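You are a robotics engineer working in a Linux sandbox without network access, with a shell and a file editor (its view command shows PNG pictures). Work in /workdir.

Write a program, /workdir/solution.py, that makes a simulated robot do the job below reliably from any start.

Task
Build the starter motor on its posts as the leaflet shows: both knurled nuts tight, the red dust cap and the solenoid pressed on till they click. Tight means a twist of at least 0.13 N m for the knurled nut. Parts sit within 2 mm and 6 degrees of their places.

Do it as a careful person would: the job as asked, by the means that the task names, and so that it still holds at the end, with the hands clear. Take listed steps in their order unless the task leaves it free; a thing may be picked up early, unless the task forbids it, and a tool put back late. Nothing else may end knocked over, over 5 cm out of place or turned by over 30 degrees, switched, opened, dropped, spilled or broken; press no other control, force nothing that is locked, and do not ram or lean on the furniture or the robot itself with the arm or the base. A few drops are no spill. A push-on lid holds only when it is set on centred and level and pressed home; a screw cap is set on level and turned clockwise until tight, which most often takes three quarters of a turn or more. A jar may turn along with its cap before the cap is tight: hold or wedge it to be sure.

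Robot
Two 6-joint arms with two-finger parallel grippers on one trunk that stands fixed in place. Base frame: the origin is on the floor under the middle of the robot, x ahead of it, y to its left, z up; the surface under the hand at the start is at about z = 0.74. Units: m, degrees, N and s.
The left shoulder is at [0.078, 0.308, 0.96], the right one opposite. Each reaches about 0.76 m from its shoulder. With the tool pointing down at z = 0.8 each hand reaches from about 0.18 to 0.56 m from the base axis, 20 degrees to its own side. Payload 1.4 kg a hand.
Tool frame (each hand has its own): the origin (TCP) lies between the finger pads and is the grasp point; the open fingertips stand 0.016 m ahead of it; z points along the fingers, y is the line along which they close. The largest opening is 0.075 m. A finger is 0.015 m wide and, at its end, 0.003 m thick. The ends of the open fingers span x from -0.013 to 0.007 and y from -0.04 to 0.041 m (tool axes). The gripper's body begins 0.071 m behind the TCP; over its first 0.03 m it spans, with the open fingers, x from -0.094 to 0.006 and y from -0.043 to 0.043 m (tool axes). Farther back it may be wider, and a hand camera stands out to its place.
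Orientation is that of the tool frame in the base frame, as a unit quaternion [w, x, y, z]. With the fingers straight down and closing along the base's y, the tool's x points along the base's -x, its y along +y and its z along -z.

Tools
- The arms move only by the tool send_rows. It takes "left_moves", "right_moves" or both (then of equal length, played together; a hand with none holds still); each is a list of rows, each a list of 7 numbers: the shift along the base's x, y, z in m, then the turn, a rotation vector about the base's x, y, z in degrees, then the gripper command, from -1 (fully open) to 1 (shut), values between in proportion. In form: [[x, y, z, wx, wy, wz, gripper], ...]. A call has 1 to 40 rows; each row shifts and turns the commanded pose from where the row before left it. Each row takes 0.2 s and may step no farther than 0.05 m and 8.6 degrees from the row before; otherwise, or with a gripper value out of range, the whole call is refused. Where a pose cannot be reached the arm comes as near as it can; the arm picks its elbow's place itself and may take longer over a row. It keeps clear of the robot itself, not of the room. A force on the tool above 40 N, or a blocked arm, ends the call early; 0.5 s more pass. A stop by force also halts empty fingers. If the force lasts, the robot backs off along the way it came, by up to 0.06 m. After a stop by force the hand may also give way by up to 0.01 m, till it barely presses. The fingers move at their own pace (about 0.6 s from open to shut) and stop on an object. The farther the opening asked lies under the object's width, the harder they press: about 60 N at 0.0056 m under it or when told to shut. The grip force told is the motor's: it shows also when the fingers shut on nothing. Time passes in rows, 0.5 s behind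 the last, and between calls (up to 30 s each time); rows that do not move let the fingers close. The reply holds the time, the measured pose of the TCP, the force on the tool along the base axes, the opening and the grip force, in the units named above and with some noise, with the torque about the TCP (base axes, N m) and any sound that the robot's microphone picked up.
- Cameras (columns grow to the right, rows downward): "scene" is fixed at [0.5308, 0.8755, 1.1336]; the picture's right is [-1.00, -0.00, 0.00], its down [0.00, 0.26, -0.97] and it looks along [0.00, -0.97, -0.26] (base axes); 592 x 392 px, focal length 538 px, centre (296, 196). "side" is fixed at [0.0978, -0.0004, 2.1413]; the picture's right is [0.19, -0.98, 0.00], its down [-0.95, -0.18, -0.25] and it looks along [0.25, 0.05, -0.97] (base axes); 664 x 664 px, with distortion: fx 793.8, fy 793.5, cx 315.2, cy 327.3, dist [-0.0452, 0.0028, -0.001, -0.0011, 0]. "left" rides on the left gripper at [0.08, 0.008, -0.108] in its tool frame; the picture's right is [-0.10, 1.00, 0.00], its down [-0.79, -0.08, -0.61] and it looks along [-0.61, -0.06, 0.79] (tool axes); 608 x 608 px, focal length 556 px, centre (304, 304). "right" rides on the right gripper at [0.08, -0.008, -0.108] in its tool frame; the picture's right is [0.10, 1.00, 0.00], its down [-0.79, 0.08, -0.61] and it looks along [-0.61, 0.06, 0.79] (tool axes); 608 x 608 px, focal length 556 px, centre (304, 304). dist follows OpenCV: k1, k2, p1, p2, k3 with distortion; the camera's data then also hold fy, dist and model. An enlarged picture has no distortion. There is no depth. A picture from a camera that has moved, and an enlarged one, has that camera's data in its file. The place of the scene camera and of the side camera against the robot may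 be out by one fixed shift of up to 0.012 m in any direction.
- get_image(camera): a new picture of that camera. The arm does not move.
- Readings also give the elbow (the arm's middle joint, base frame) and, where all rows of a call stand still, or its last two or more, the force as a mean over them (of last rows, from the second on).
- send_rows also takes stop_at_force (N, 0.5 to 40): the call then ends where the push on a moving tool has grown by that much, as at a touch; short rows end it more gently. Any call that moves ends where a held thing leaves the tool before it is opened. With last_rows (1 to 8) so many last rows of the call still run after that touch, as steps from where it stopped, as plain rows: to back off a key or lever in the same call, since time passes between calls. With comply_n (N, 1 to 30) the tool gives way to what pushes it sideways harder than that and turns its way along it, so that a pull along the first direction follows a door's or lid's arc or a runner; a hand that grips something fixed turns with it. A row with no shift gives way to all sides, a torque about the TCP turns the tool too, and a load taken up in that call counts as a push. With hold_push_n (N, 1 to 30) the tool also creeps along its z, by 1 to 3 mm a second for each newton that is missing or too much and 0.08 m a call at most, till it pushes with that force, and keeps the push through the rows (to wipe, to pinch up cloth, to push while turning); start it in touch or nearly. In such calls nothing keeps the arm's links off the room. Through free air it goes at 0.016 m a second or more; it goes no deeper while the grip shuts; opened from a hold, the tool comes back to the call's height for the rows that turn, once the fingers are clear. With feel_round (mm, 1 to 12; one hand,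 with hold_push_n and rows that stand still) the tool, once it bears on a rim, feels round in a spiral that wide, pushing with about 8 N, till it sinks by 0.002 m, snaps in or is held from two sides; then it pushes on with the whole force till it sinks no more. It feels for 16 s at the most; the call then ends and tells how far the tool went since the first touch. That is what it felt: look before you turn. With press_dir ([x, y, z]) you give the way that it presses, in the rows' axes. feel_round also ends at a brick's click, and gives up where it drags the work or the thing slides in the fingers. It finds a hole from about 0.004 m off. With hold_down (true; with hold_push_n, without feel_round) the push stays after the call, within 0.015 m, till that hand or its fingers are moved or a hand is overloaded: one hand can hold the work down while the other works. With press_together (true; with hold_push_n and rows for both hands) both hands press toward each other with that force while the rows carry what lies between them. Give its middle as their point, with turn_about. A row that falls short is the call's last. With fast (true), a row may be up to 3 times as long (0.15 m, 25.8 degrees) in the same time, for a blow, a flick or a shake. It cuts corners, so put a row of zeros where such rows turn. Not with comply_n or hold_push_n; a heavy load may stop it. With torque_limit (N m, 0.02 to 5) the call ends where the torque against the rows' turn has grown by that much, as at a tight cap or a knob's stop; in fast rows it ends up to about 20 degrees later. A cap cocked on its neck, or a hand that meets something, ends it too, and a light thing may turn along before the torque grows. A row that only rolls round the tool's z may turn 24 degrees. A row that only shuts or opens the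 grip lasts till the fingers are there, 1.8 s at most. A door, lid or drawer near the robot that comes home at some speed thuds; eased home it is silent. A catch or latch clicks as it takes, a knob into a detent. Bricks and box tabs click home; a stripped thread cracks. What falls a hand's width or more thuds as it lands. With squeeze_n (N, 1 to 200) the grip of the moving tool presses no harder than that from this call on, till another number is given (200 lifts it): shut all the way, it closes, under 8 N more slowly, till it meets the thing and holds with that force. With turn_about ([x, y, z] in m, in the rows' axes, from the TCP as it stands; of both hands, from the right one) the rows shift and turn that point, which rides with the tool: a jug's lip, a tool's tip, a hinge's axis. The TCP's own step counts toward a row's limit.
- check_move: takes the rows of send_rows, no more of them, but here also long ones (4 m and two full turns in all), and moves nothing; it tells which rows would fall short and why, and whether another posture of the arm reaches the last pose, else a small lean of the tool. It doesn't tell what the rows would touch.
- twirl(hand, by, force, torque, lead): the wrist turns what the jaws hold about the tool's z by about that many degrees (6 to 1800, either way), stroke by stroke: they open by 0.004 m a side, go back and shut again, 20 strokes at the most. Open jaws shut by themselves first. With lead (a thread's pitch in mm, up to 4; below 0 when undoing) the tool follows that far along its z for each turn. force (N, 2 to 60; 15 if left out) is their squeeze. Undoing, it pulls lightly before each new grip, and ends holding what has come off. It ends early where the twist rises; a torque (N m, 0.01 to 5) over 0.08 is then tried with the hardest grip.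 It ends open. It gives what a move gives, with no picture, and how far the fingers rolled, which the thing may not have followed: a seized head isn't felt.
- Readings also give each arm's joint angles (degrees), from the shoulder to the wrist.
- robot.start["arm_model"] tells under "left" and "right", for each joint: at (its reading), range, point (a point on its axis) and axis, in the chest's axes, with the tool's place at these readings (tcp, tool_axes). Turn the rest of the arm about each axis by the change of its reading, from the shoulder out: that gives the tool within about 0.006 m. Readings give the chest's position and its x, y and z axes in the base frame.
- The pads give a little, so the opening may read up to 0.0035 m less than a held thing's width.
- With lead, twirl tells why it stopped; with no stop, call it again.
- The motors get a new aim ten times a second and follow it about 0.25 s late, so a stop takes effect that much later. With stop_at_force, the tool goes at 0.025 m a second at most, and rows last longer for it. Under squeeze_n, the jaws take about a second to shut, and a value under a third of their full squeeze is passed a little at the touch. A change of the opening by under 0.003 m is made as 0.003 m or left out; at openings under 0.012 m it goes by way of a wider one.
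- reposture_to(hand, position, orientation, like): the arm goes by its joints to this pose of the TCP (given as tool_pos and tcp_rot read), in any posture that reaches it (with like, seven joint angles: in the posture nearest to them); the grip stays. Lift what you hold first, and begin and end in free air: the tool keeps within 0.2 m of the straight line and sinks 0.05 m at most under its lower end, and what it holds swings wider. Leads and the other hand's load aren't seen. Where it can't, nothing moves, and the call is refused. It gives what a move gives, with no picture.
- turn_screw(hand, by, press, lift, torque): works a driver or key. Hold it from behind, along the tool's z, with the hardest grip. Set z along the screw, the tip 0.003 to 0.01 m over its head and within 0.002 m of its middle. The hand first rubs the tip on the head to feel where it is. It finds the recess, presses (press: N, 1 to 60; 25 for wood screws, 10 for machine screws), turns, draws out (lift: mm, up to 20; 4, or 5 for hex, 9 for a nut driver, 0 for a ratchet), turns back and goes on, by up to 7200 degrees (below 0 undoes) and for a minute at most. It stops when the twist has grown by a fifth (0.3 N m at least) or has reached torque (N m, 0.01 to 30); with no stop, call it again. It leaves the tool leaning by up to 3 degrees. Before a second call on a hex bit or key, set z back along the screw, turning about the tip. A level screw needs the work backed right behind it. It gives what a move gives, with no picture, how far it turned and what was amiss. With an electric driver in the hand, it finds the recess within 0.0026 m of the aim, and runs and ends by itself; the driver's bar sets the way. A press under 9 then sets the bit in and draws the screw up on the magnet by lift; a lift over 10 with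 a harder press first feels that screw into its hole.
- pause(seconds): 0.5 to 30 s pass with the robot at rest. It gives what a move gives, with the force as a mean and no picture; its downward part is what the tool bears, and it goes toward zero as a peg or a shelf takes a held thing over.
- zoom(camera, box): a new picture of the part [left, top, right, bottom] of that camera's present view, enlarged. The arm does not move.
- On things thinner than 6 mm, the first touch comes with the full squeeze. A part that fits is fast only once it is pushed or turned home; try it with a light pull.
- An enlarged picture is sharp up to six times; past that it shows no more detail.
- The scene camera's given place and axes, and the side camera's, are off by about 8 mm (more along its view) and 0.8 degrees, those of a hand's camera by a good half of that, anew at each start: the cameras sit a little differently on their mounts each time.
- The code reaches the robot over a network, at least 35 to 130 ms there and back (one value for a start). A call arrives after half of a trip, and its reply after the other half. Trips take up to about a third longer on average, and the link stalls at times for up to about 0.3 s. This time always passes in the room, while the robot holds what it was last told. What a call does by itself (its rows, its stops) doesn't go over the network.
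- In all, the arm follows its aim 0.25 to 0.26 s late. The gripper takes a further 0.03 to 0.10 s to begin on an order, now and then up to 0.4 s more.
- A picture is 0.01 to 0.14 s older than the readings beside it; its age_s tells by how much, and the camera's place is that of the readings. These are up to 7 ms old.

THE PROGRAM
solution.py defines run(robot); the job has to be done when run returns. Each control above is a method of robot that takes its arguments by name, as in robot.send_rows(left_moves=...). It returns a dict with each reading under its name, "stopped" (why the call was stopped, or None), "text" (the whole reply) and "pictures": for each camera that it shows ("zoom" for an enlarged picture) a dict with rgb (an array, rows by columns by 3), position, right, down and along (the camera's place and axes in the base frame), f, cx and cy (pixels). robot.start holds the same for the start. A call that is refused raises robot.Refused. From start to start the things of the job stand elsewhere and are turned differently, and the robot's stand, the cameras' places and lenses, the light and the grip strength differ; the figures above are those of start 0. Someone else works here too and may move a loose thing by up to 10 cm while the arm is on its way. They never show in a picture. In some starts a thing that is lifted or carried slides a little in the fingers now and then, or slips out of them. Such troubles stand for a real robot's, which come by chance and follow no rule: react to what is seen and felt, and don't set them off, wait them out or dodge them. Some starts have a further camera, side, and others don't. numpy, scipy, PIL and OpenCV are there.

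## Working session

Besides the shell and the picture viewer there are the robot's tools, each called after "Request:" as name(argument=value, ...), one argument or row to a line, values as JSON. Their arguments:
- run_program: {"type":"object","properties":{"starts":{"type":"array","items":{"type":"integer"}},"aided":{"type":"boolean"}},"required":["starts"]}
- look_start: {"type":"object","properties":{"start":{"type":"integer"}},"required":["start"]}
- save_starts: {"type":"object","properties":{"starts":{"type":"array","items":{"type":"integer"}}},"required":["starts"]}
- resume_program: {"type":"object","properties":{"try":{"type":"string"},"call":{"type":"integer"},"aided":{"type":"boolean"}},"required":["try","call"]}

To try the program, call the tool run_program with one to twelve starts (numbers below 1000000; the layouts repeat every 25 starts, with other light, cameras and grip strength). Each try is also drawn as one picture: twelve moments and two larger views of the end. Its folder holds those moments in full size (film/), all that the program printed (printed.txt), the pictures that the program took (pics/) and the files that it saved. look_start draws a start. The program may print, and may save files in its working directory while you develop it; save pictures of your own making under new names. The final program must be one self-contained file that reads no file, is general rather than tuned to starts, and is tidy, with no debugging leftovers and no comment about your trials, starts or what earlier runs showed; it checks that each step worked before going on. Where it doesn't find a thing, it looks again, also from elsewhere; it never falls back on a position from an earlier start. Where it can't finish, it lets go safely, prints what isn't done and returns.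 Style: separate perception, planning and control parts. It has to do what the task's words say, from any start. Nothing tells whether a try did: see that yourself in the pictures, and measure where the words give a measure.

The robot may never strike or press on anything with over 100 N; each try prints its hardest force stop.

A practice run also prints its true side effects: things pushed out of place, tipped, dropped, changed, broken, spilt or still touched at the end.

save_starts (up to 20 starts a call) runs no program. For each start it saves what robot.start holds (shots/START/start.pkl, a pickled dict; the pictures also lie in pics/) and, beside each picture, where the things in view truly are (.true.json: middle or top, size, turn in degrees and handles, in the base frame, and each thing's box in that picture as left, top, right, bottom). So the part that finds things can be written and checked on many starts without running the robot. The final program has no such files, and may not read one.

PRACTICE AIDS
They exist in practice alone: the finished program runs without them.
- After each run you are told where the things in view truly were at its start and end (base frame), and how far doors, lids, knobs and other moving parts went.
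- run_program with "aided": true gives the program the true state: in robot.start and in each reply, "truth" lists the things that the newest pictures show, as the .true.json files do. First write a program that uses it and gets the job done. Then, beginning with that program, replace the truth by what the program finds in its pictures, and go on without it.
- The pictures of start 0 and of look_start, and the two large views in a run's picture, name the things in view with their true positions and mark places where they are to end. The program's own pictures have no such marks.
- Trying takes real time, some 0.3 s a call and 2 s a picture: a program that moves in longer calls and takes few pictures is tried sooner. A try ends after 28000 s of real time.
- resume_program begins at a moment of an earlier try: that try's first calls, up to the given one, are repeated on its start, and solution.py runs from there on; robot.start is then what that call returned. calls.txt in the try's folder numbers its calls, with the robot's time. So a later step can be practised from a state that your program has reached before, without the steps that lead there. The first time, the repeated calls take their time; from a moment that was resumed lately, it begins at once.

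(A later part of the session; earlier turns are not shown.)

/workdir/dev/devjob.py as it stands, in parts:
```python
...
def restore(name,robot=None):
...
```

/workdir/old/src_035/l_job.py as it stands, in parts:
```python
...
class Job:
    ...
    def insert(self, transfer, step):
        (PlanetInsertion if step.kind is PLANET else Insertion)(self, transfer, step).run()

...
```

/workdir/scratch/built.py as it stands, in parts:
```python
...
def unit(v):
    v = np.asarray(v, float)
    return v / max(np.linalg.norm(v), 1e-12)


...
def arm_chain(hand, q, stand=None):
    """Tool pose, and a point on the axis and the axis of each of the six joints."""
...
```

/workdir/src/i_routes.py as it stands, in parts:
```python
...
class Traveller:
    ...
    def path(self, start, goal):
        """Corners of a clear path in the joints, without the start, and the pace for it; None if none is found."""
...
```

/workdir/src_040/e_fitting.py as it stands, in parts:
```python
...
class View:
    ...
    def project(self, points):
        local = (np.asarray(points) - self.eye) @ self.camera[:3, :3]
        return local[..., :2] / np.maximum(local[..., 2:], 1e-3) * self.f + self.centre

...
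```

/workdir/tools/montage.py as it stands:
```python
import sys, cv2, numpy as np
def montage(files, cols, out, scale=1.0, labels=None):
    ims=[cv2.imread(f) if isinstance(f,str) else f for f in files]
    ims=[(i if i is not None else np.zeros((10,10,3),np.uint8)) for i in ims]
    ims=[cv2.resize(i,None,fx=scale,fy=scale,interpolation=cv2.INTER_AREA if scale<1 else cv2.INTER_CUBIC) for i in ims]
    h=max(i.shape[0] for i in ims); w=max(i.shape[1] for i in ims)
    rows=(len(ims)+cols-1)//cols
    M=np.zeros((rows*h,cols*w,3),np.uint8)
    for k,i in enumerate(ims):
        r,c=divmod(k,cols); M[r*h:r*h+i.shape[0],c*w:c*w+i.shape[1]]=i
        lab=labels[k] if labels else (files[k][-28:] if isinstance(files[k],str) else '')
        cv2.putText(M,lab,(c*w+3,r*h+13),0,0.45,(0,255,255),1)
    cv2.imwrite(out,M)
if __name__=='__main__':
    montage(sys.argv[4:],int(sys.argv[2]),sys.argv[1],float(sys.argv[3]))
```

```bash
cd /workdir && cat > scratch/t_wrist.py <<'EOF'
import sys
sys.path.insert(0,'/workdir/dev')
from devjob import *
import cv2
job=restore('/workdir/runs/042_start0/wrist.pkl')
out=job.saved['out']
tiles=[]
for v,q in out:
    img=v.rgb.copy() if hasattr(v,'rgb') else None
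    T,J,A=arm_chain('right',q)
    print(np.round(q,1), v.camera if hasattr(v,'camera') else None, img.shape)
    img=np.ascontiguousarray(img)
    pr=lambda p: tuple(np.round(v.project(np.atleast_2d(p))[0][:2]).astype(int).tolist())
    for a,b in ((J[2],J[3]),(J[3],J[4]),(J[4],T[:3,3])):
        cv2.line(img,pr(a),pr(b),(0,255,0),1)
    cv2.line(img,pr(J[4]-0.1*A[4]),pr(J[4]+0.1*A[4]),(255,0,0),1)
    for k in range(-5,6): cv2.circle(img,pr(J[4]+0.02*k*A[4]),2,(255,0,0) if k>0 else (0,0,255),-1)
    tiles.append(cv2.resize(img,(608,608)) if img.shape[0]!=608 else img)
rows=[np.hstack(tiles[k:k+3]) for k in (0,3)]
cv2.imwrite('scratch/v1.png',np.vstack(rows)[...,::-1])
rows=[np.hstack(tiles[k:k+3]) for k in (6,9)]
cv2.imwrite('scratch/v2.png',np.vstack(rows)[...,::-1])
EOF
grep -n "class View" -A40 src/e_fitting.py | head -70; python3 scratch/t_wrist.py
```

```text
6:class View:
7-    """A picture with its camera's pose (x right, y down, z ahead)."""
8-
9-    def __init__(self, rgb, f, centre, camera):
10-        self.rgb, self.f, self.centre, self.camera = rgb, f, np.array(centre, float), camera
11-        self.size = np.array(rgb.shape[1::-1])
12-        self.doubt, self.doubt_point, self.hands, self.balance = np.zeros((6, 6)), np.zeros(3), [], None
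13-        self.paint_maps = {}
14-
15-    @property
16-    def eye(self):
17-        return self.camera[:3, 3]
18-
19-    def project(self, points):
20-        local = (np.asarray(points) - self.eye) @ self.camera[:3, :3]
21-        return local[..., :2] / np.maximum(local[..., 2:], 1e-3) * self.f + self.centre
22-
23-    def rays(self, pixels):
24-        flat = (np.asarray(pixels, float) - self.centre) / self.f
25-        return np.concatenate([flat, np.ones_like(flat[..., :1])], -1) @ self.camera[:3, :3].T
26-
27-    def on_level(self, pixels, z):
28-        rays = self.rays(pixels)
29-        return self.eye + rays * ((z - self.eye[2]) / np.minimum(rays[..., 2:], -1e-3))
30-
31-    def pixel_size(self, point):
32-        return max((point - self.eye) @ self.camera[:3, 2], 0.02) / self.f
33-
34-    def shows(self, pixels, border=3):
35-        return ((pixels > border) & (pixels < self.size - border)).all(-1)
36-
37-    @functools.lru_cache(20)
38-    def gradients(self, level):
39-        """Colour gradients of the picture shrunk by 2**level, in 256ths of its noise floor."""
40-        image = np.log(self.rgb.astype(np.float32) + 30)
41-        if level:
42-            image = cv2.resize(image, None, fx=0.5 ** level, fy=0.5 ** level, interpolation=cv2.INTER_AREA)
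43-        image = cv2.GaussianBlur(image, (0, 0), 0.7 if level else 0.9)
44-        gx, gy = cv2.Scharr(image, -1, 1, 0) / 32, cv2.Scharr(image, -1, 0, 1) / 32
45-        floor = np.clip(3.0 * np.median(np.sqrt((gx[::3, ::3] ** 2 + gy[::3, ::3] ** 2).sum(2))), 0.016, 0.04)
46-        return (np.dstack([gx, gy]) * np.float32(256 / floor)).astype(np.int16)
[ 34.7  24.8 100.   55.1  90.   -0. ] [[ 0.79  0.28  0.54  0.21]
 [ 0.56  0.01 -0.83  0.15]
 [-0.24  0.96 -0.15  1.14]
 [ 0.    0.    0.    1.  ]] (608, 608, 3)
[ 34.7  24.8 100.   55.1  90.   -0. ] [[ 0.9  -0.42 -0.09  0.36]
 [-0.15 -0.1  -0.98  0.19]
 [ 0.4   0.9  -0.15  1.14]
 [ 0.    0.    0.    1.  ]] (608, 608, 3)
[ 34.7  24.8 100.   55.1  90.   -0. ] [[ 0.61 -0.69 -0.4   0.43]
 [-0.42  0.15 -0.9   0.18]
 [ 0.67  0.71 -0.2   1.14]
 [ 0.    0.    0.    1.  ]] (608, 608, 3)
[ 34.7  24.8 100.1  55.1  90.   -0. ] [[ 0.03  0.21  0.98  0.03]
 [ 0.85  0.52 -0.14 -0.  ]
 [-0.53  0.83 -0.16  1.16]
 [ 0.    0.    0.    1.  ]] (608, 608, 3)
[ 34.7  24.9 100.1  55.1  90.   -0. ] [[ 0.08 -0.97 -0.22  0.36]
 [-0.76  0.08 -0.64  0.14]
 [ 0.64  0.22 -0.74  1.31]
 [ 0.    0.    0.    1.  ]] (608, 608, 3)
[ 34.7  24.9 100.1  55.1  90.   -0.1] [[-1.   -0.    0.    0.53]
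 [-0.    0.26 -0.97  0.88]
 [-0.   -0.97 -0.26  1.13]
 [ 0.    0.    0.    1.  ]] (392, 592, 3)
[ 34.9  25.2 100.4  54.6 130.3  79.8] [[ 0.8   0.27  0.54  0.22]
 [ 0.56  0.02 -0.83  0.16]
 [-0.24  0.96 -0.14  1.14]
 [ 0.    0.    0.    1.  ]] (608, 608, 3)
[ 34.8  25.2 100.4  54.6 130.3  79.7] [[ 0.9  -0.42 -0.09  0.36]
 [-0.15 -0.1  -0.98  0.19]
 [ 0.41  0.9  -0.16  1.14]
 [ 0.    0.    0.    1.  ]] (608, 608, 3)
[ 34.8  25.2 100.4  54.6 130.3  79.7] [[ 0.83 -0.44 -0.34  0.43]
 [-0.37  0.01 -0.93  0.18]
 [ 0.41  0.9  -0.15  1.14]
 [ 0.    0.    0.    1.  ]] (608, 608, 3)
[ 34.8  25.2 100.4  54.6 130.4  79.7] [[ 0.03  0.22  0.98  0.03]
 [ 0.84  0.52 -0.14 -0.  ]
 [-0.54  0.83 -0.17  1.16]
 [ 0.    0.    0.    1.  ]] (608, 608, 3)
[ 34.8  25.3 100.3  54.6 130.4  79.7] [[ 0.08 -0.97 -0.22  0.36]
 [-0.77  0.08 -0.64  0.14]
 [ 0.64  0.22 -0.74  1.31]
 [ 0.    0.    0.    1.  ]] (608, 608, 3)
[ 34.8  25.3 100.3  54.6 130.4  79.7] [[-1.   -0.    0.    0.53]
 [-0.    0.26 -0.97  0.88]
 [-0.   -0.97 -0.26  1.13]
 [ 0.    0.    0.    1.  ]] (392, 592, 3)
```

View /workdir/scratch/v1.png

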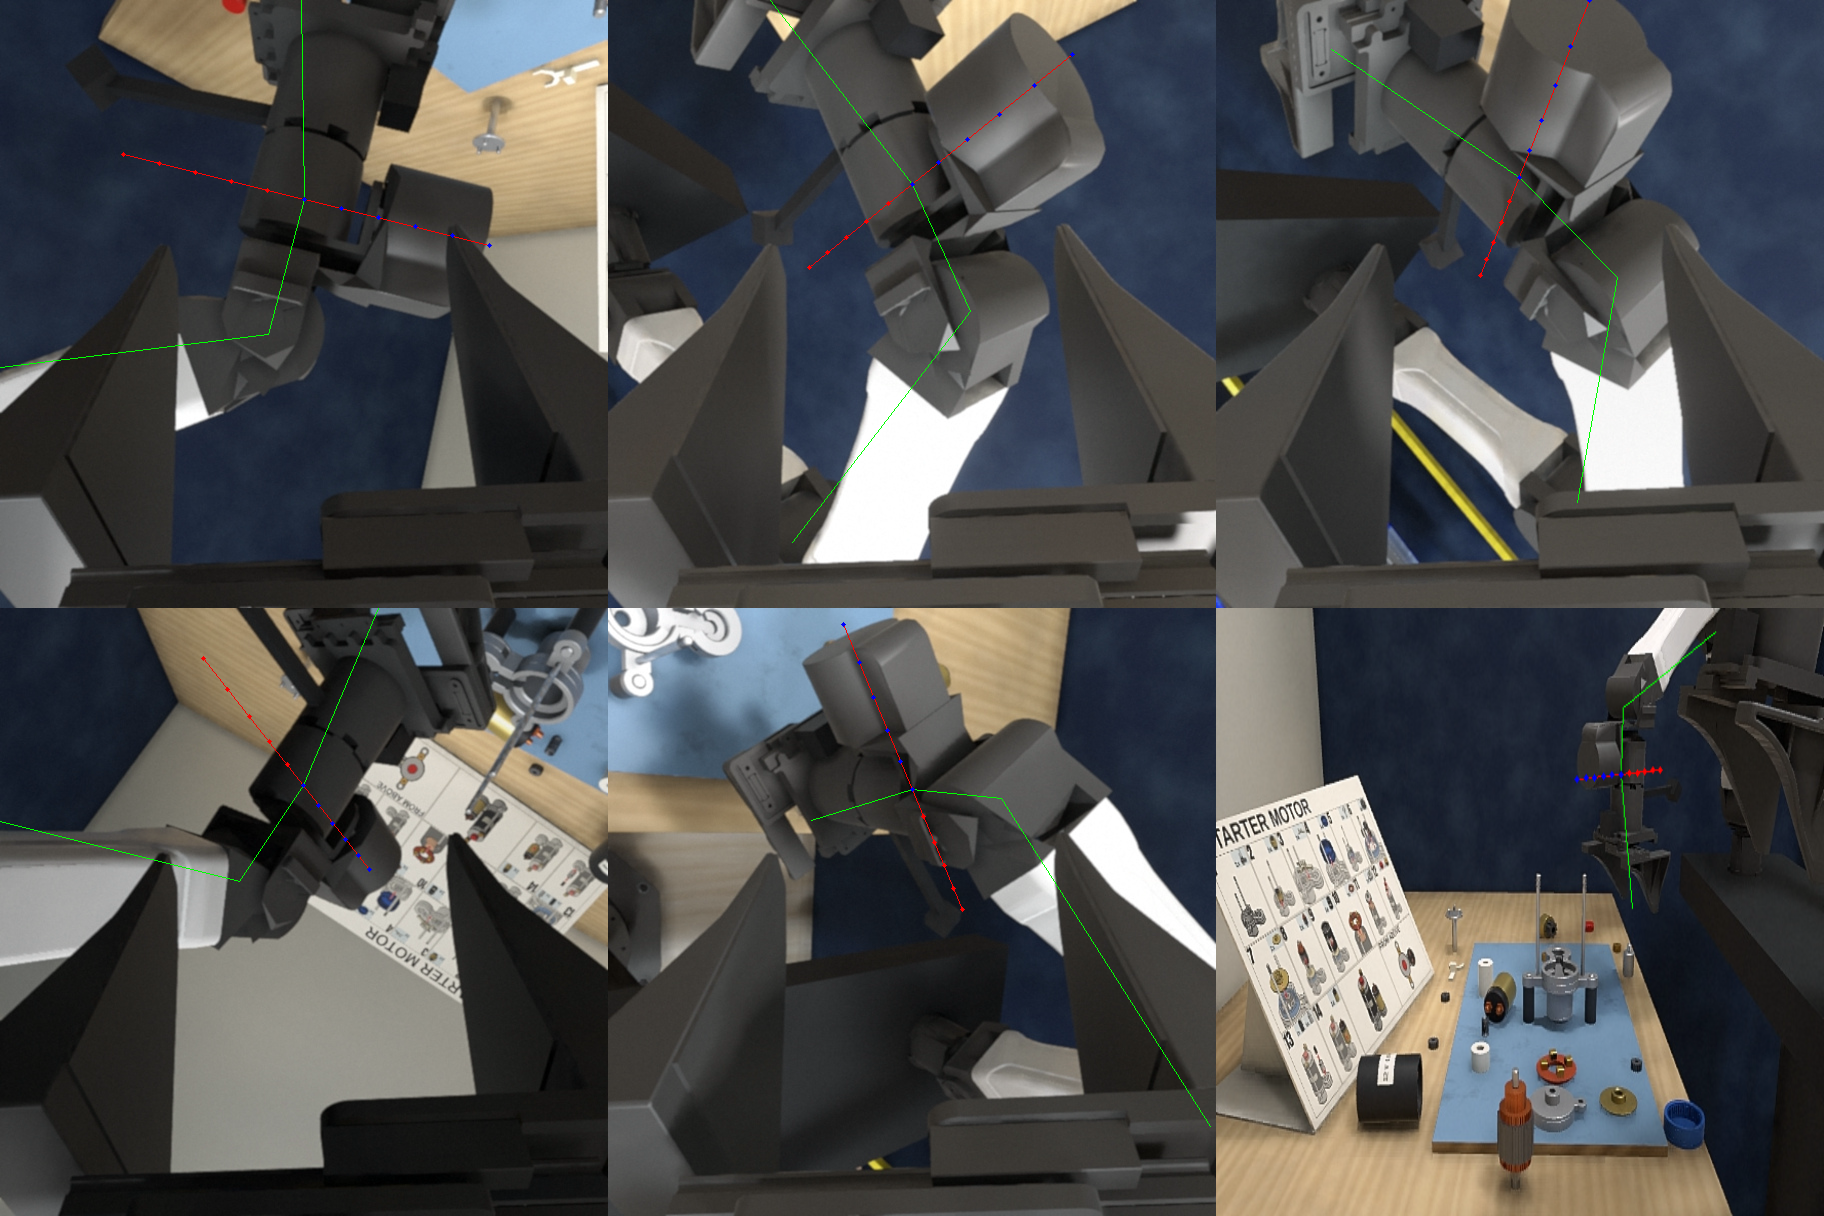

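View /workdir/scratch/v2.png

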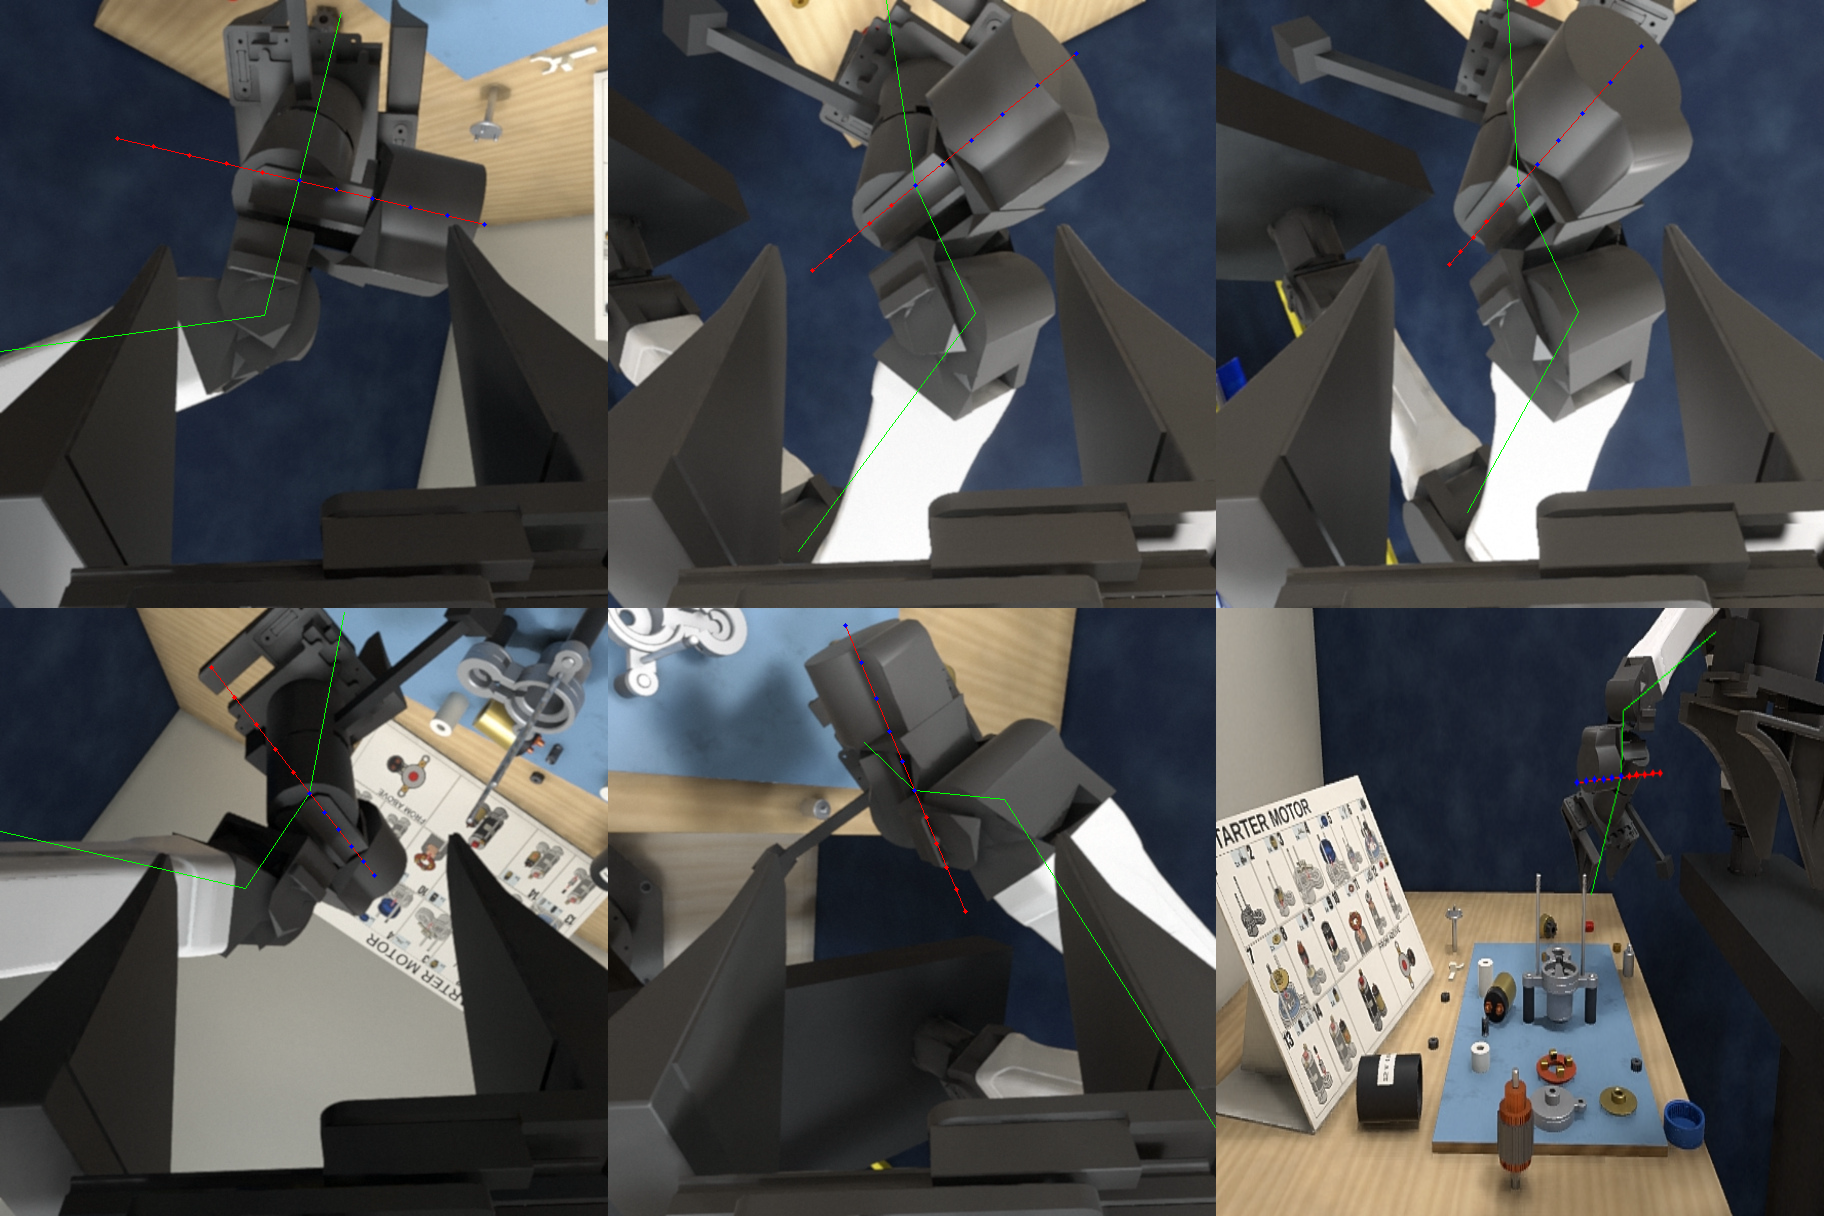

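```bash
cd /workdir && cat > scratch/t_wrist2.py <<'EOF'
import sys
sys.path.insert(0,'/workdir/dev')
from devjob import *
import cv2
job=restore('/workdir/runs/042_start0/wrist.pkl')
out=job.saved['out']
tiles=[]
def circle(c,a,b,r): return [c+r*(a*math.cos(t)+b*math.sin(t)) for t in np.linspace(0,2*math.pi,33)]
for v,q in out:
    img=np.ascontiguousarray(np.clip(v.rgb.astype(float)*1.8,0,255).astype(np.uint8))
    T,J,A=arm_chain('right',q)
    u=-A[4]; n=A[3]; w=unit(J[3]-J[4])
    def poly(P,col): cv2.polylines(img,[np.round(v.project(np.array(P))).astype(np.int32)],False,col,1)
    for uu in (.038,.097):
        poly(circle(J[4]+uu*u,n,w,.031),(255,0,0))
        poly(circle(J[4]+uu*u+.04*w,n,w,.022),(255,255,0))
    for k in (-.045,.045): poly(circle(J[3]+k*n,u,w,.032),(0,255,0))
    tiles.append(cv2.resize(img,(608,608)) if img.shape[0]!=608 else img)
cv2.imwrite('scratch/v1.png',np.vstack([np.hstack([tiles[k] for k in r]) for r in ((0,1,3),(4,6,8))])[...,::-1])
EOF
python3 scratch/t_wrist2.py
```

```text
(no output)
```

View /workdir/scratch/v1.png

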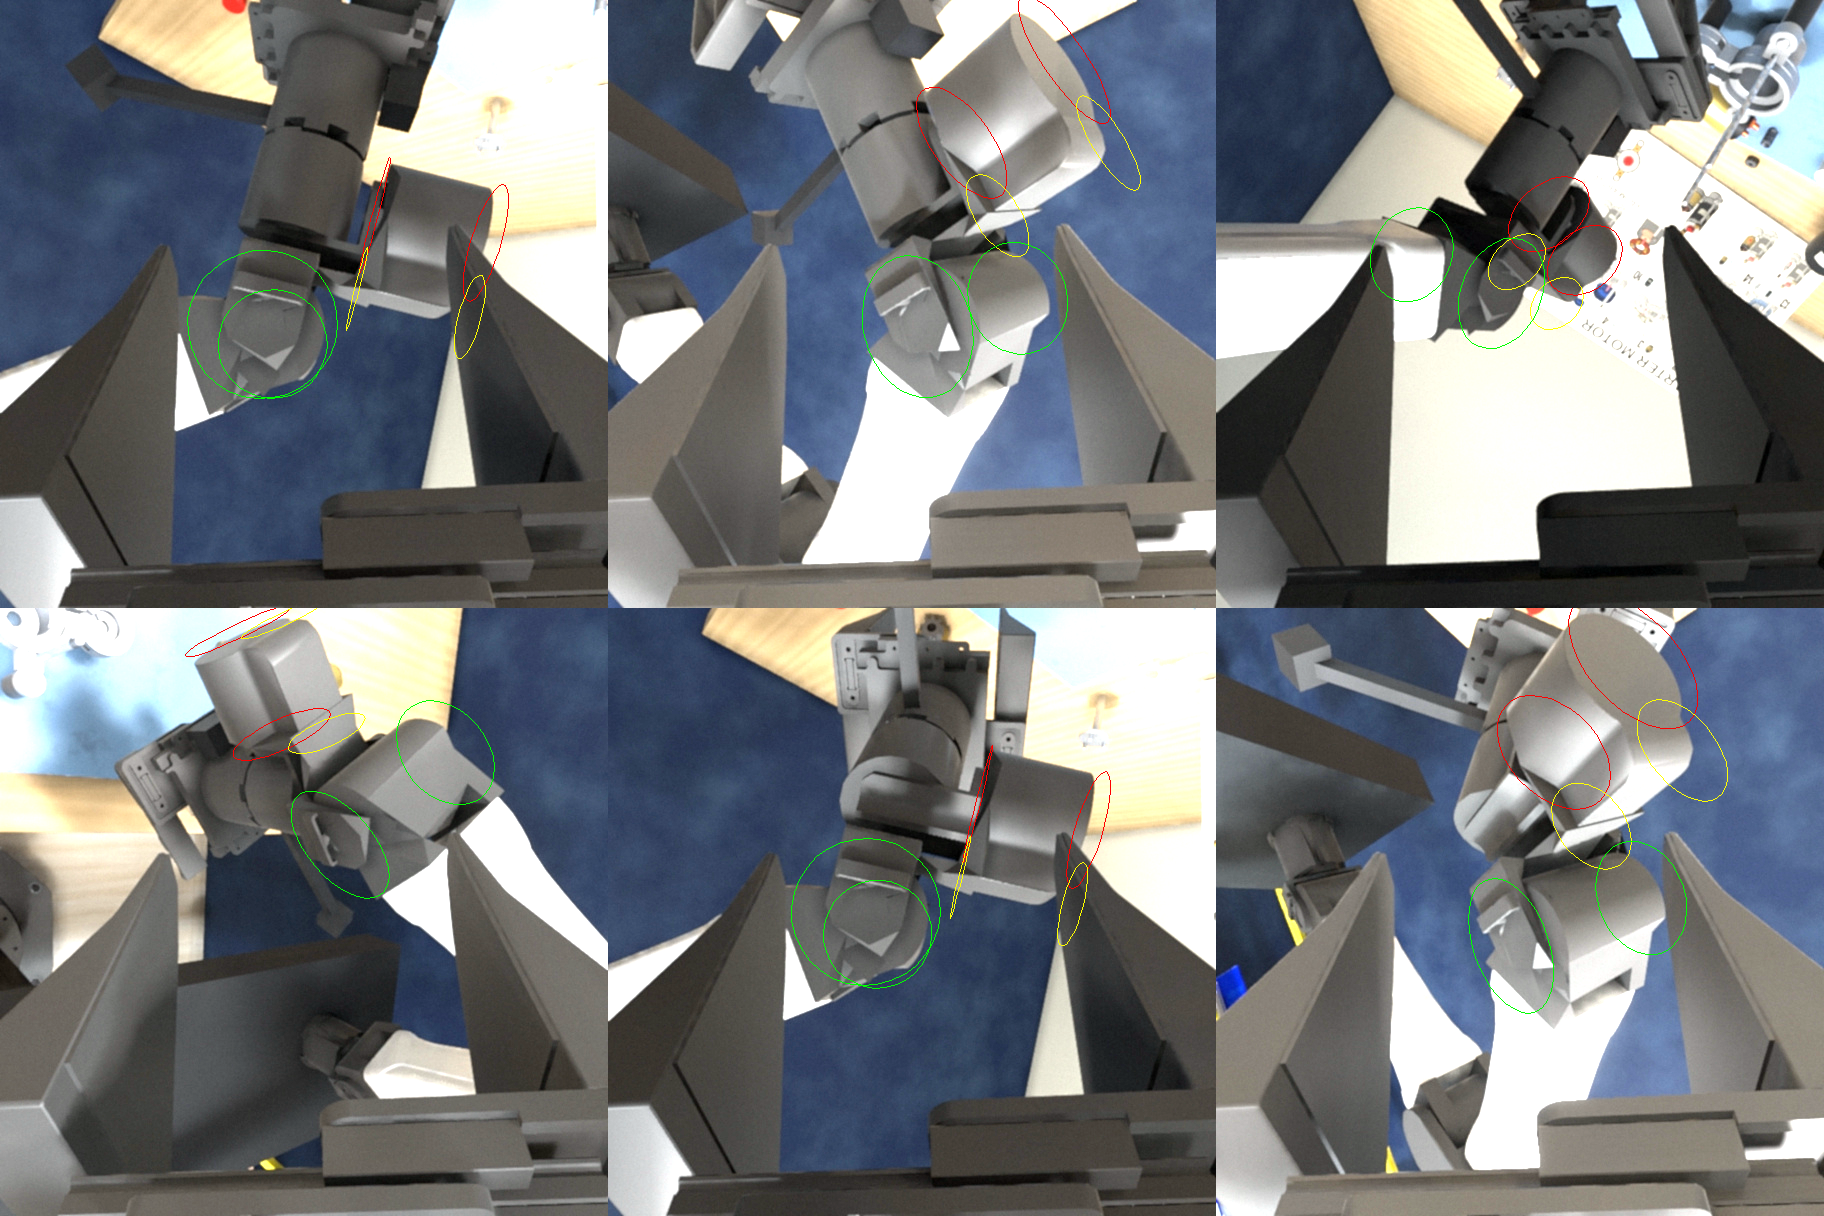

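```bash
cd /workdir && cat src/h_grasps.py
```

```text
from g_world import *

SPIN_STEP = 15
TYPICAL_SQUEEZE_COST = 0.3
# A planet has to stand out so far under the fingertips to catch its pin before they meet the ring's rim.
PLANET_LEAD = 4.8 * MM


def leaning_tool(azimuth, tilt):
    """Tool axes with the fingers leaning from straight down toward a heading, closing level."""
    z = heading(azimuth) * math.sin(math.radians(tilt)) - EZ * math.cos(math.radians(tilt))
    y = heading(azimuth + 90)
    return np.column_stack([cross(y, z), y, z])


def spins(turns):
    poses = np.tile(np.eye(4), (len(turns), 1, 1))
    poses[:, :3, :3] = Rotation.from_euler("z", np.reshape(turns, (-1, 1)), degrees=True).as_matrix()
    return poses


def symmetries(kind):
    """The motions that leave a part looking the same."""
    turns = spins(np.arange(0, 360, kind.period or SPIN_STEP))
    return np.concatenate([turns, end_for_end(kind) @ turns]) if kind.flips else turns


def end_for_end(kind):
    return pose(turn(EX, 180), EZ * kind.height)


# An aim of the tool at a hold is a row of: its turn about the part's axis, its tilt, a point of its pads (mm from their
# middle, and from their tips), and the height on the part (mm) that this point is put at.
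def usual_aims(kind, hold):
    span = hold.z1 - hold.z0
    heights = np.arange(hold.z0 - 4, hold.z1 + 6, 1.5) if span < 15 else np.linspace(hold.z0 + 4, hold.z1 - 4, 6)
    turns = [a for a in hold.turns or range(0, 360, SPIN_STEP) if a < (kind.period or 1)]
    aims = list(itertools.product(turns, range(-130, 141, 10), [0], [5] + [13] * (span > 11), heights))
    if kind is NUT:
        aims += itertools.product([0], (-140, -130, -120, 120, 130, 140), [0], [2.5], heights)
    if kind is PLANET:
        aims += itertools.product([0], range(-45, -9, 5), [-4.8], [0], [hold.z1 - 2.3])
    return np.array(aims, float)


def random_aims(hold, seed, count=20000):
    rng = np.random.default_rng(seed)
    turns = rng.choice(hold.turns, count) if hold.turns else rng.uniform(0, 360, count)
    return np.c_[turns, rng.uniform((-180, -4, 0.3, hold.z0 - 2), (180, 4, 9, hold.z1 + 2), (count, 4))]


def aimed_tools(hold, aims):
    """The poses of the tool, in the part's frame, for some aims at a hold."""
    turns, tilt, aside, depth, height = aims.T
    tools = np.tile(np.eye(4), (len(aims), 1, 1))
    tools[:, :3, :3] = Rotation.from_euler("y", 180 - tilt[:, None], degrees=True).as_matrix()
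    tools[:, :3, 3] = (np.r_[hold.at, 0] + np.outer(height, EZ) - tools[:, :3, 0] * aside[:, None]
                       - tools[:, :3, 2] * (16 - depth[:, None])) * MM
    return spins(turns) @ tools


def pad_contact(hold, aims):
    """Length (mm) and middle height of the line along which the pads touch a hold, allowing for a small miss."""
    _, tilt, aside, depth, height = aims.T[..., None]
    heights, lengths = np.arange(hold.z0 + 0.25, hold.z1, 0.5), []
    sin, cos = np.sin(np.radians(tilt)), np.cos(np.radians(tilt))
    for miss in (-1.5, 1.5, 0):
        x, z = aside - miss * cos - (heights - height) * sin, 16 - depth + miss * sin - (heights - height) * cos
        front, back = (np.interp(z, FINGER_SECTIONS[::-1, 0], FINGER_SECTIONS[::-1, k]) for k in (1, 2))
        touching = (np.abs(z) < 16) & (x < front) & (x > np.maximum(back, -12))
        lengths.append(0.5 * touching.sum(1))
    return np.min(lengths, 0), touching @ heights / np.maximum(touching.sum(1), 1)


# A way to hold a part: the tool's pose in the part's frame, its cost, the width and the height at which the pads bear,
# the tool's tilt, and whether only the corners of the fingers hold.
Grip = namedtuple("Grip", "tool cost width contact tilt shallow")


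def least_contact(kind, hold):
    return min(1.2 if kind is PLANET else 3.5 if kind.grams > 12 else 2.5, hold.z1 - hold.z0 - 0.8)


def grips_at(kind, hold, aims, least):
    """The grips for those of some aims at a hold that give a least length (mm) of contact."""
    length, height = pad_contact(hold, aims)
    tools, width = aimed_tools(hold, aims), hold.width * MM
    good = length >= least
    if good.any():
        good[good] = Obstacles([(kind.shape, np.eye(4))]).clearance(tools[good], width + 2 * MM, width + 4 * MM, enough=MM) > 0.3 * MM
    _, tilt, _, depth, _ = aims.T
    cost = (1 + kind.grams / 140) * (2 / np.maximum(length, 1) - 0.08) + 0.15 * (depth < 10) + 0.4 * bool(hold.at[1] and not hold.turns)
    return [Grip(tools[k], cost[k], width, height[k] * MM, tilt[k], depth[k] == 0) for k in np.flatnonzero(good)]


class Grips:
    """Some grips on a kind of part, as arrays. Each makes a group with those that differ only by the part's symmetry."""

    def __init__(self, kind, grips, taken=False):
        motions, self.taken = symmetries(kind), taken
        self.listed, self.groups, self.group = grips, len(grips), np.repeat(np.arange(len(grips)), len(motions))
        tools, self.cost, self.width, self.contact, self.tilt, self.shallow = (np.array(column)[self.group] for column in zip(*grips))
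        self.tools = np.tile(motions, (len(grips), 1, 1)) @ tools


@functools.lru_cache(2)
def grips_of(kind):
    return Grips(kind, [grip for hold in kind.holds for grip in grips_at(kind, hold, usual_aims(kind, hold), least_contact(kind, hold))])


class Load(Thing):
    """A part in a hand: its pose in the tool frame, and the grip that it was taken with."""

    def __init__(self, kind, T, grip):
        super().__init__(kind, T)
        self.grip, self.width = grip, grip.width

    def grips(self):
        """The grip as it is now."""
        return Grips(self.kind, [self.grip._replace(tool=inv(self.T), cost=0.0)], taken=True)


def raised(tools, by):
    tools = np.array(tools)
    tools[..., :3, 3] += by
    return tools


def raised_along(tool, shifts):
    return raised(np.tile(tool, (len(shifts), 1, 1)), shifts)


def comes_from_above(tools):
    return (np.abs(tools[:, 2, 1]) < 0.55) & (tools[:, 2, 2] < 0.2)


def reach_cost(hand, tools):
    """How awkward tool poses are for an arm; infinite where it can't take them."""
    q, margin = solve_joints(hand, tools)
    cost = 2.0 / np.maximum(margin, 1) + 0.3 * (np.abs(q[:, 4] - 90) / 60) ** 2 + 0.1 * (q[:, 5] / 100) ** 2
    cost += (np.maximum(55 - q[:, 2], 0) / 16) ** 2
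    room = trunk_gap(hand, tools)
    return np.where((margin > 4.5) & (room > 3 * MM), cost + 0.5 * (room < 18 * MM), np.inf)


# How the hand comes to a part or leaves it: the grip used, how far above the pose the part is let go, the opening,
# the straight way of the open hand into free air, and that of the hand with the part once it has lifted it free.
Access = namedtuple("Access", "cost index lift opening way carry")


def headroom(world, thing, T):
    """How far a part has to rise from a pose to come free of any holder, or of the motor, that it is in."""
    skin = apply(T, thing.kind.shape.skin)
    middle = apply(T, thing.kind.shape.middle)[:2]
    points = np.vstack([apply(at, shape.skin) for shape, at in [(HOLDERS, world.bench), *world.motor()]])
    around = np.linalg.norm(points[:, :2] - middle, axis=1) < min(thing.kind.shape.girth, np.linalg.norm(skin[:, :2] - middle, axis=1).max()) + MM
    return max(points[around, 2].max(initial=0) - skin[:, 2].min() + 5 * MM, 10 * MM)


class Setting:
    """A part, and all that is in the way of a hand that moves it."""

    def __init__(self, world, thing):
        self.world, self.thing, self.others = world, thing, Obstacles(world.bodies(without=thing) + [(MOUNT, np.eye(4))])


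class Site:
    """A pose of a part, and what each grip costs there. The costs are guesses until they have been checked.

    At a tight site, as on the motor, the hand keeps only a little distance from other things."""

    def __init__(self, setting, T, step=None, grips=None, tight=False):
        self.setting, self.world, self.thing, self.others = setting, setting.world, setting.thing, setting.others
        self.T, self.up, self.step, self.grips = T, T[2, :3], step, grips or grips_of(self.thing.kind)
        self.headroom = (step.gates[0].height - step.seat[2] + 12) * MM if step else headroom(self.world, self.thing, T)
        self.lifts = np.unique(np.linspace(0, step.slide if step else 0, 8).round()) * MM
        if self.thing.kind is PLANET and step:
            self.lifts = self.lifts[-1:]
        self.tight = tight or self.world.on_motor(apply(T, self.thing.kind.shape.middle))
        self.least, self.margins = (0.7 * MM, (2.0, 4.0)) if self.tight else (2.5 * MM, (5.0, 9.0))
        self.checked, self.costs = {}, {hand: self.guess(hand) for hand in HANDS}

    def tools(self, rows):
        return self.T @ self.grips.tools[rows]

    def guess(self, hand):
        tools, kind = self.T @ self.grips.tools, self.thing.kind
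        cost = np.full(len(tools), np.inf)
        least, most = self.step.tilts if self.step else ANY_TILT
        rows = np.flatnonzero(comes_from_above(tools) & (self.grips.tilt >= least) & (self.grips.tilt <= most))
        if self.step and kind is PLANET:
            rows = rows[self.grips.shallow[rows]]
            rows = rows[transformed(tools[rows], gripper_points(self.grips.width[rows]))[..., 2].min(1) > self.T[2, 3] + PLANET_LEAD]
        cost[rows] = reach_cost(hand, tools[rows]) * (1 + self.grips.shallow[rows])
        if not self.step and not self.grips.taken:
            rows = np.flatnonzero(np.isfinite(cost) & self.grips.shallow)
            cost[rows[~self.can_touch_down(tools[rows])]] = np.inf
        rows = np.flatnonzero(np.isfinite(cost))
        cost[rows] += 0.5 * reach_cost(hand, raised(tools[rows], EZ * self.headroom))
        above_ground = ground_clearance(self.world, tools[rows], self.grips.width[rows] + 10 * MM)
        cost[rows] += np.where(above_ground > 1.4 * MM, 2 * MM / np.maximum(above_ground, MM) - 0.05, np.inf)
        for side, failed in self.world.failed_tools:
            alike = (np.einsum("nij,ij->n", tools[:, :3, :3], failed[:3, :3]) > 2.8) & (np.linalg.norm(tools[:, :3, 3] - failed[:3, 3], axis=1) < 0.025)
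            cost += 0.7 * alike * (side == hand)
        lever = np.abs(self.grips.contact - kind.height / 2) * math.hypot(*self.T[:2, 2])
        return cost + 1.5 * np.abs(tools[:, 2, 1]) + lever * kind.grams * 0.12 + TYPICAL_SQUEEZE_COST

    def can_touch_down(self, tools):
        """Whether the fingertips can be set on the ground round a part that lies flat, with nothing else touching."""
        world, middle = self.world, apply(self.T, self.thing.kind.shape.middle)
        level = world.ground(middle)
        if abs(self.T[2, 2]) < 0.99 or middle[2] - level > 8 * MM or not len(tools):
            return np.zeros(len(tools), bool)
        points = transformed(tools, gripper_points(np.full(len(tools), 30 * MM)))
        sink = points[..., 2].min(1) - level
        heights = points[..., 2] - sink[:, None]
        free = (heights > world.ground(points, 7 * MM) - 0.1 * MM) & ((heights > level + MM) | (world.ground(points, -3 * MM) >= level))
        return free.all(1) & (self.others.clearance(raised(tools, -np.outer(sink, EZ)), 16 * MM, 30 * MM, enough=3 * MM) > 2 * MM)

    def best_of_groups(self, hand):
        return self.costs[hand].reshape(self.grips.groups, -1).min(1)

    def check(self, hand, group):
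        """The best access with a grip of a group, or None where checking it has made it dearer."""
        rows = np.flatnonzero((self.grips.group == group) & np.isfinite(self.costs[hand]))
        rows = rows[np.argsort(self.costs[hand][rows])]
        if (hand, rows[0]) in self.checked:
            return self.checked[hand, rows[0]]
        rows = np.array([k for k in rows[:8] if (hand, k) not in self.checked])
        widths = self.grips.width[rows]
        least, margins = self.least, self.margins
        best = {}
        for lift, margin in itertools.product(self.lifts[::-1], margins):
            live = np.array([(lift, margin) == (self.lifts[-1], margins[0]) or k in best for k in rows])
            openings = np.minimum(widths[live] + 2 * margin * MM, FULL_OPENING)
            room = self.others.clearance(raised(self.tools(rows[live]), EZ * lift), widths[live], openings, enough=8 * MM)
            for k, opening, space in zip(rows[live], openings, room):
                cost = least / max(space, 1e-4) * 1.5 + 1.2 * lift / max(self.lifts[-1], 15 * MM) + 0.1 * (margin == margins[0])
                if space > least and (k not in best or cost < best[k][0]):
                    best[k] = cost, lift, opening
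        for k in rows:
            ways = self.ways_out(hand, k, *best[k][1:]) if k in best else None
            self.costs[hand][k] += np.inf if ways is None else best[k][0] - TYPICAL_SQUEEZE_COST
            self.checked[hand, k] = None if ways is None else Access(self.costs[hand][k], k, *best[k][1:], *ways)
        return None

    def ways_out(self, hand, index, lift, opening):
        """The ways into free air of the open hand and of the hand with the part, or None."""
        tool, width, shape = self.tools(index), self.grips.width[index], self.thing.kind.shape
        way = way_out(hand, raised(tool, EZ * lift), opening, [self.others, Obstacles([(shape, self.T)])])
        rising = raised_along(tool, np.outer(np.linspace(lift, self.headroom, 6)[1:], EZ))
        if way is None or self.others.clearance(rising, width, width, enough=2 * MM).min() < 0.8 * MM:
            return None
        carry = way_out(hand, rising[-1], width, [self.others], (shape, inv(self.grips.tools[index])))
        return None if carry is None else (way, carry)


def way_out(hand, tool, opening, obstacles, load=None):
    """The shortest straight way that takes a hand into free air: up, back along its fingers, or aslant."""
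    closing, back = tool[:3, 1], -tool[:3, 2]
    lengths = np.array([4, 10, 18, 28, 40, 55, 70, 85, 100, 120, 140, 160]) * MM
    aside = unit(cross(closing, EZ))
    for direction in [unit(EZ - closing[2] * closing), back, unit(back + EZ)] + [unit(EZ + k * aside) for k in (1, -1)]:
        tools = raised_along(tool, np.outer(lengths, direction))
        room = np.min([some.clearance(tools, opening, opening, load) for some in obstacles], 0)
        good = np.minimum.accumulate(room) > (2.5 if load else 0.7) * MM
        good &= np.minimum.accumulate(solve_joints(hand, tools)[1]) > 3
        good &= (np.minimum.accumulate(room[::-1])[::-1] > 11 * MM) & (lengths > 25 * MM)
        if good.any():
            return direction * lengths[good.argmax()]
    return None


def spare_grips(site):
    """Grips for a loose part that is hard to get at: those of very many, drawn at random, that fit where it lies."""
    kind, fitting = site.thing.kind, []
    for hold, seed in itertools.product(kind.holds, range(8)):
        aims, least = random_aims(hold, seed), least_contact(kind, hold) * (0.6 if site.tight and kind.grams < 12 else 1)
        tools, opening = site.T @ aimed_tools(hold, aims), (hold.width + 2 * site.margins[0]) * MM
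        rows = np.flatnonzero(comes_from_above(tools))
        rows = rows[np.isfinite(np.minimum(*(reach_cost(hand, tools[rows]) for hand in HANDS)))][:3000]
        rows = rows[pad_contact(hold, aims[rows])[0] >= least][:1500]
        rows = rows[ground_clearance(site.world, tools[rows], opening) > 1.4 * MM]
        if len(rows):
            rows = rows[site.others.clearance(tools[rows], hold.width * MM, opening, enough=3 * MM) > site.least]
            fitting += grips_at(kind, hold, aims[rows[:25]], least) if len(rows) else []
    return fitting and Grips(kind, fitting)


class InHand:
    """The start of a route for a part that a hand holds already."""

    def __init__(self, world, hand, load):
        self.setting, self.hand, self.grips, self.up = Setting(world, load), hand, load.grips(), -load.T[2, :3]

    def best_of_groups(self, hand):
        return np.array([0.0 if hand == self.hand else np.inf])

    def check(self, hand, group):
        return True


Transfer = namedtuple("Transfer", "cost hand source target take give")


def transfer_costs(source, target):
    style = source.grips.cost.reshape(source.grips.groups, -1)[:, 0]
    return np.array([style + source.best_of_groups(hand) + target.best_of_groups(hand) for hand in HANDS])


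def best_transfer(source, target, at_most=np.inf):
    """The cheapest way to carry a part from one site to another in one grip."""
    while True:
        costs = transfer_costs(source, target)
        side, group = np.unravel_index(costs.argmin(), costs.shape)
        if not costs[side, group] < at_most:
            return None
        give = target.check(HANDS[side], group)
        take = give and source.check(HANDS[side], group)
        if take:
            return Transfer(costs[side, group], HANDS[side], source, target, take, give)
```

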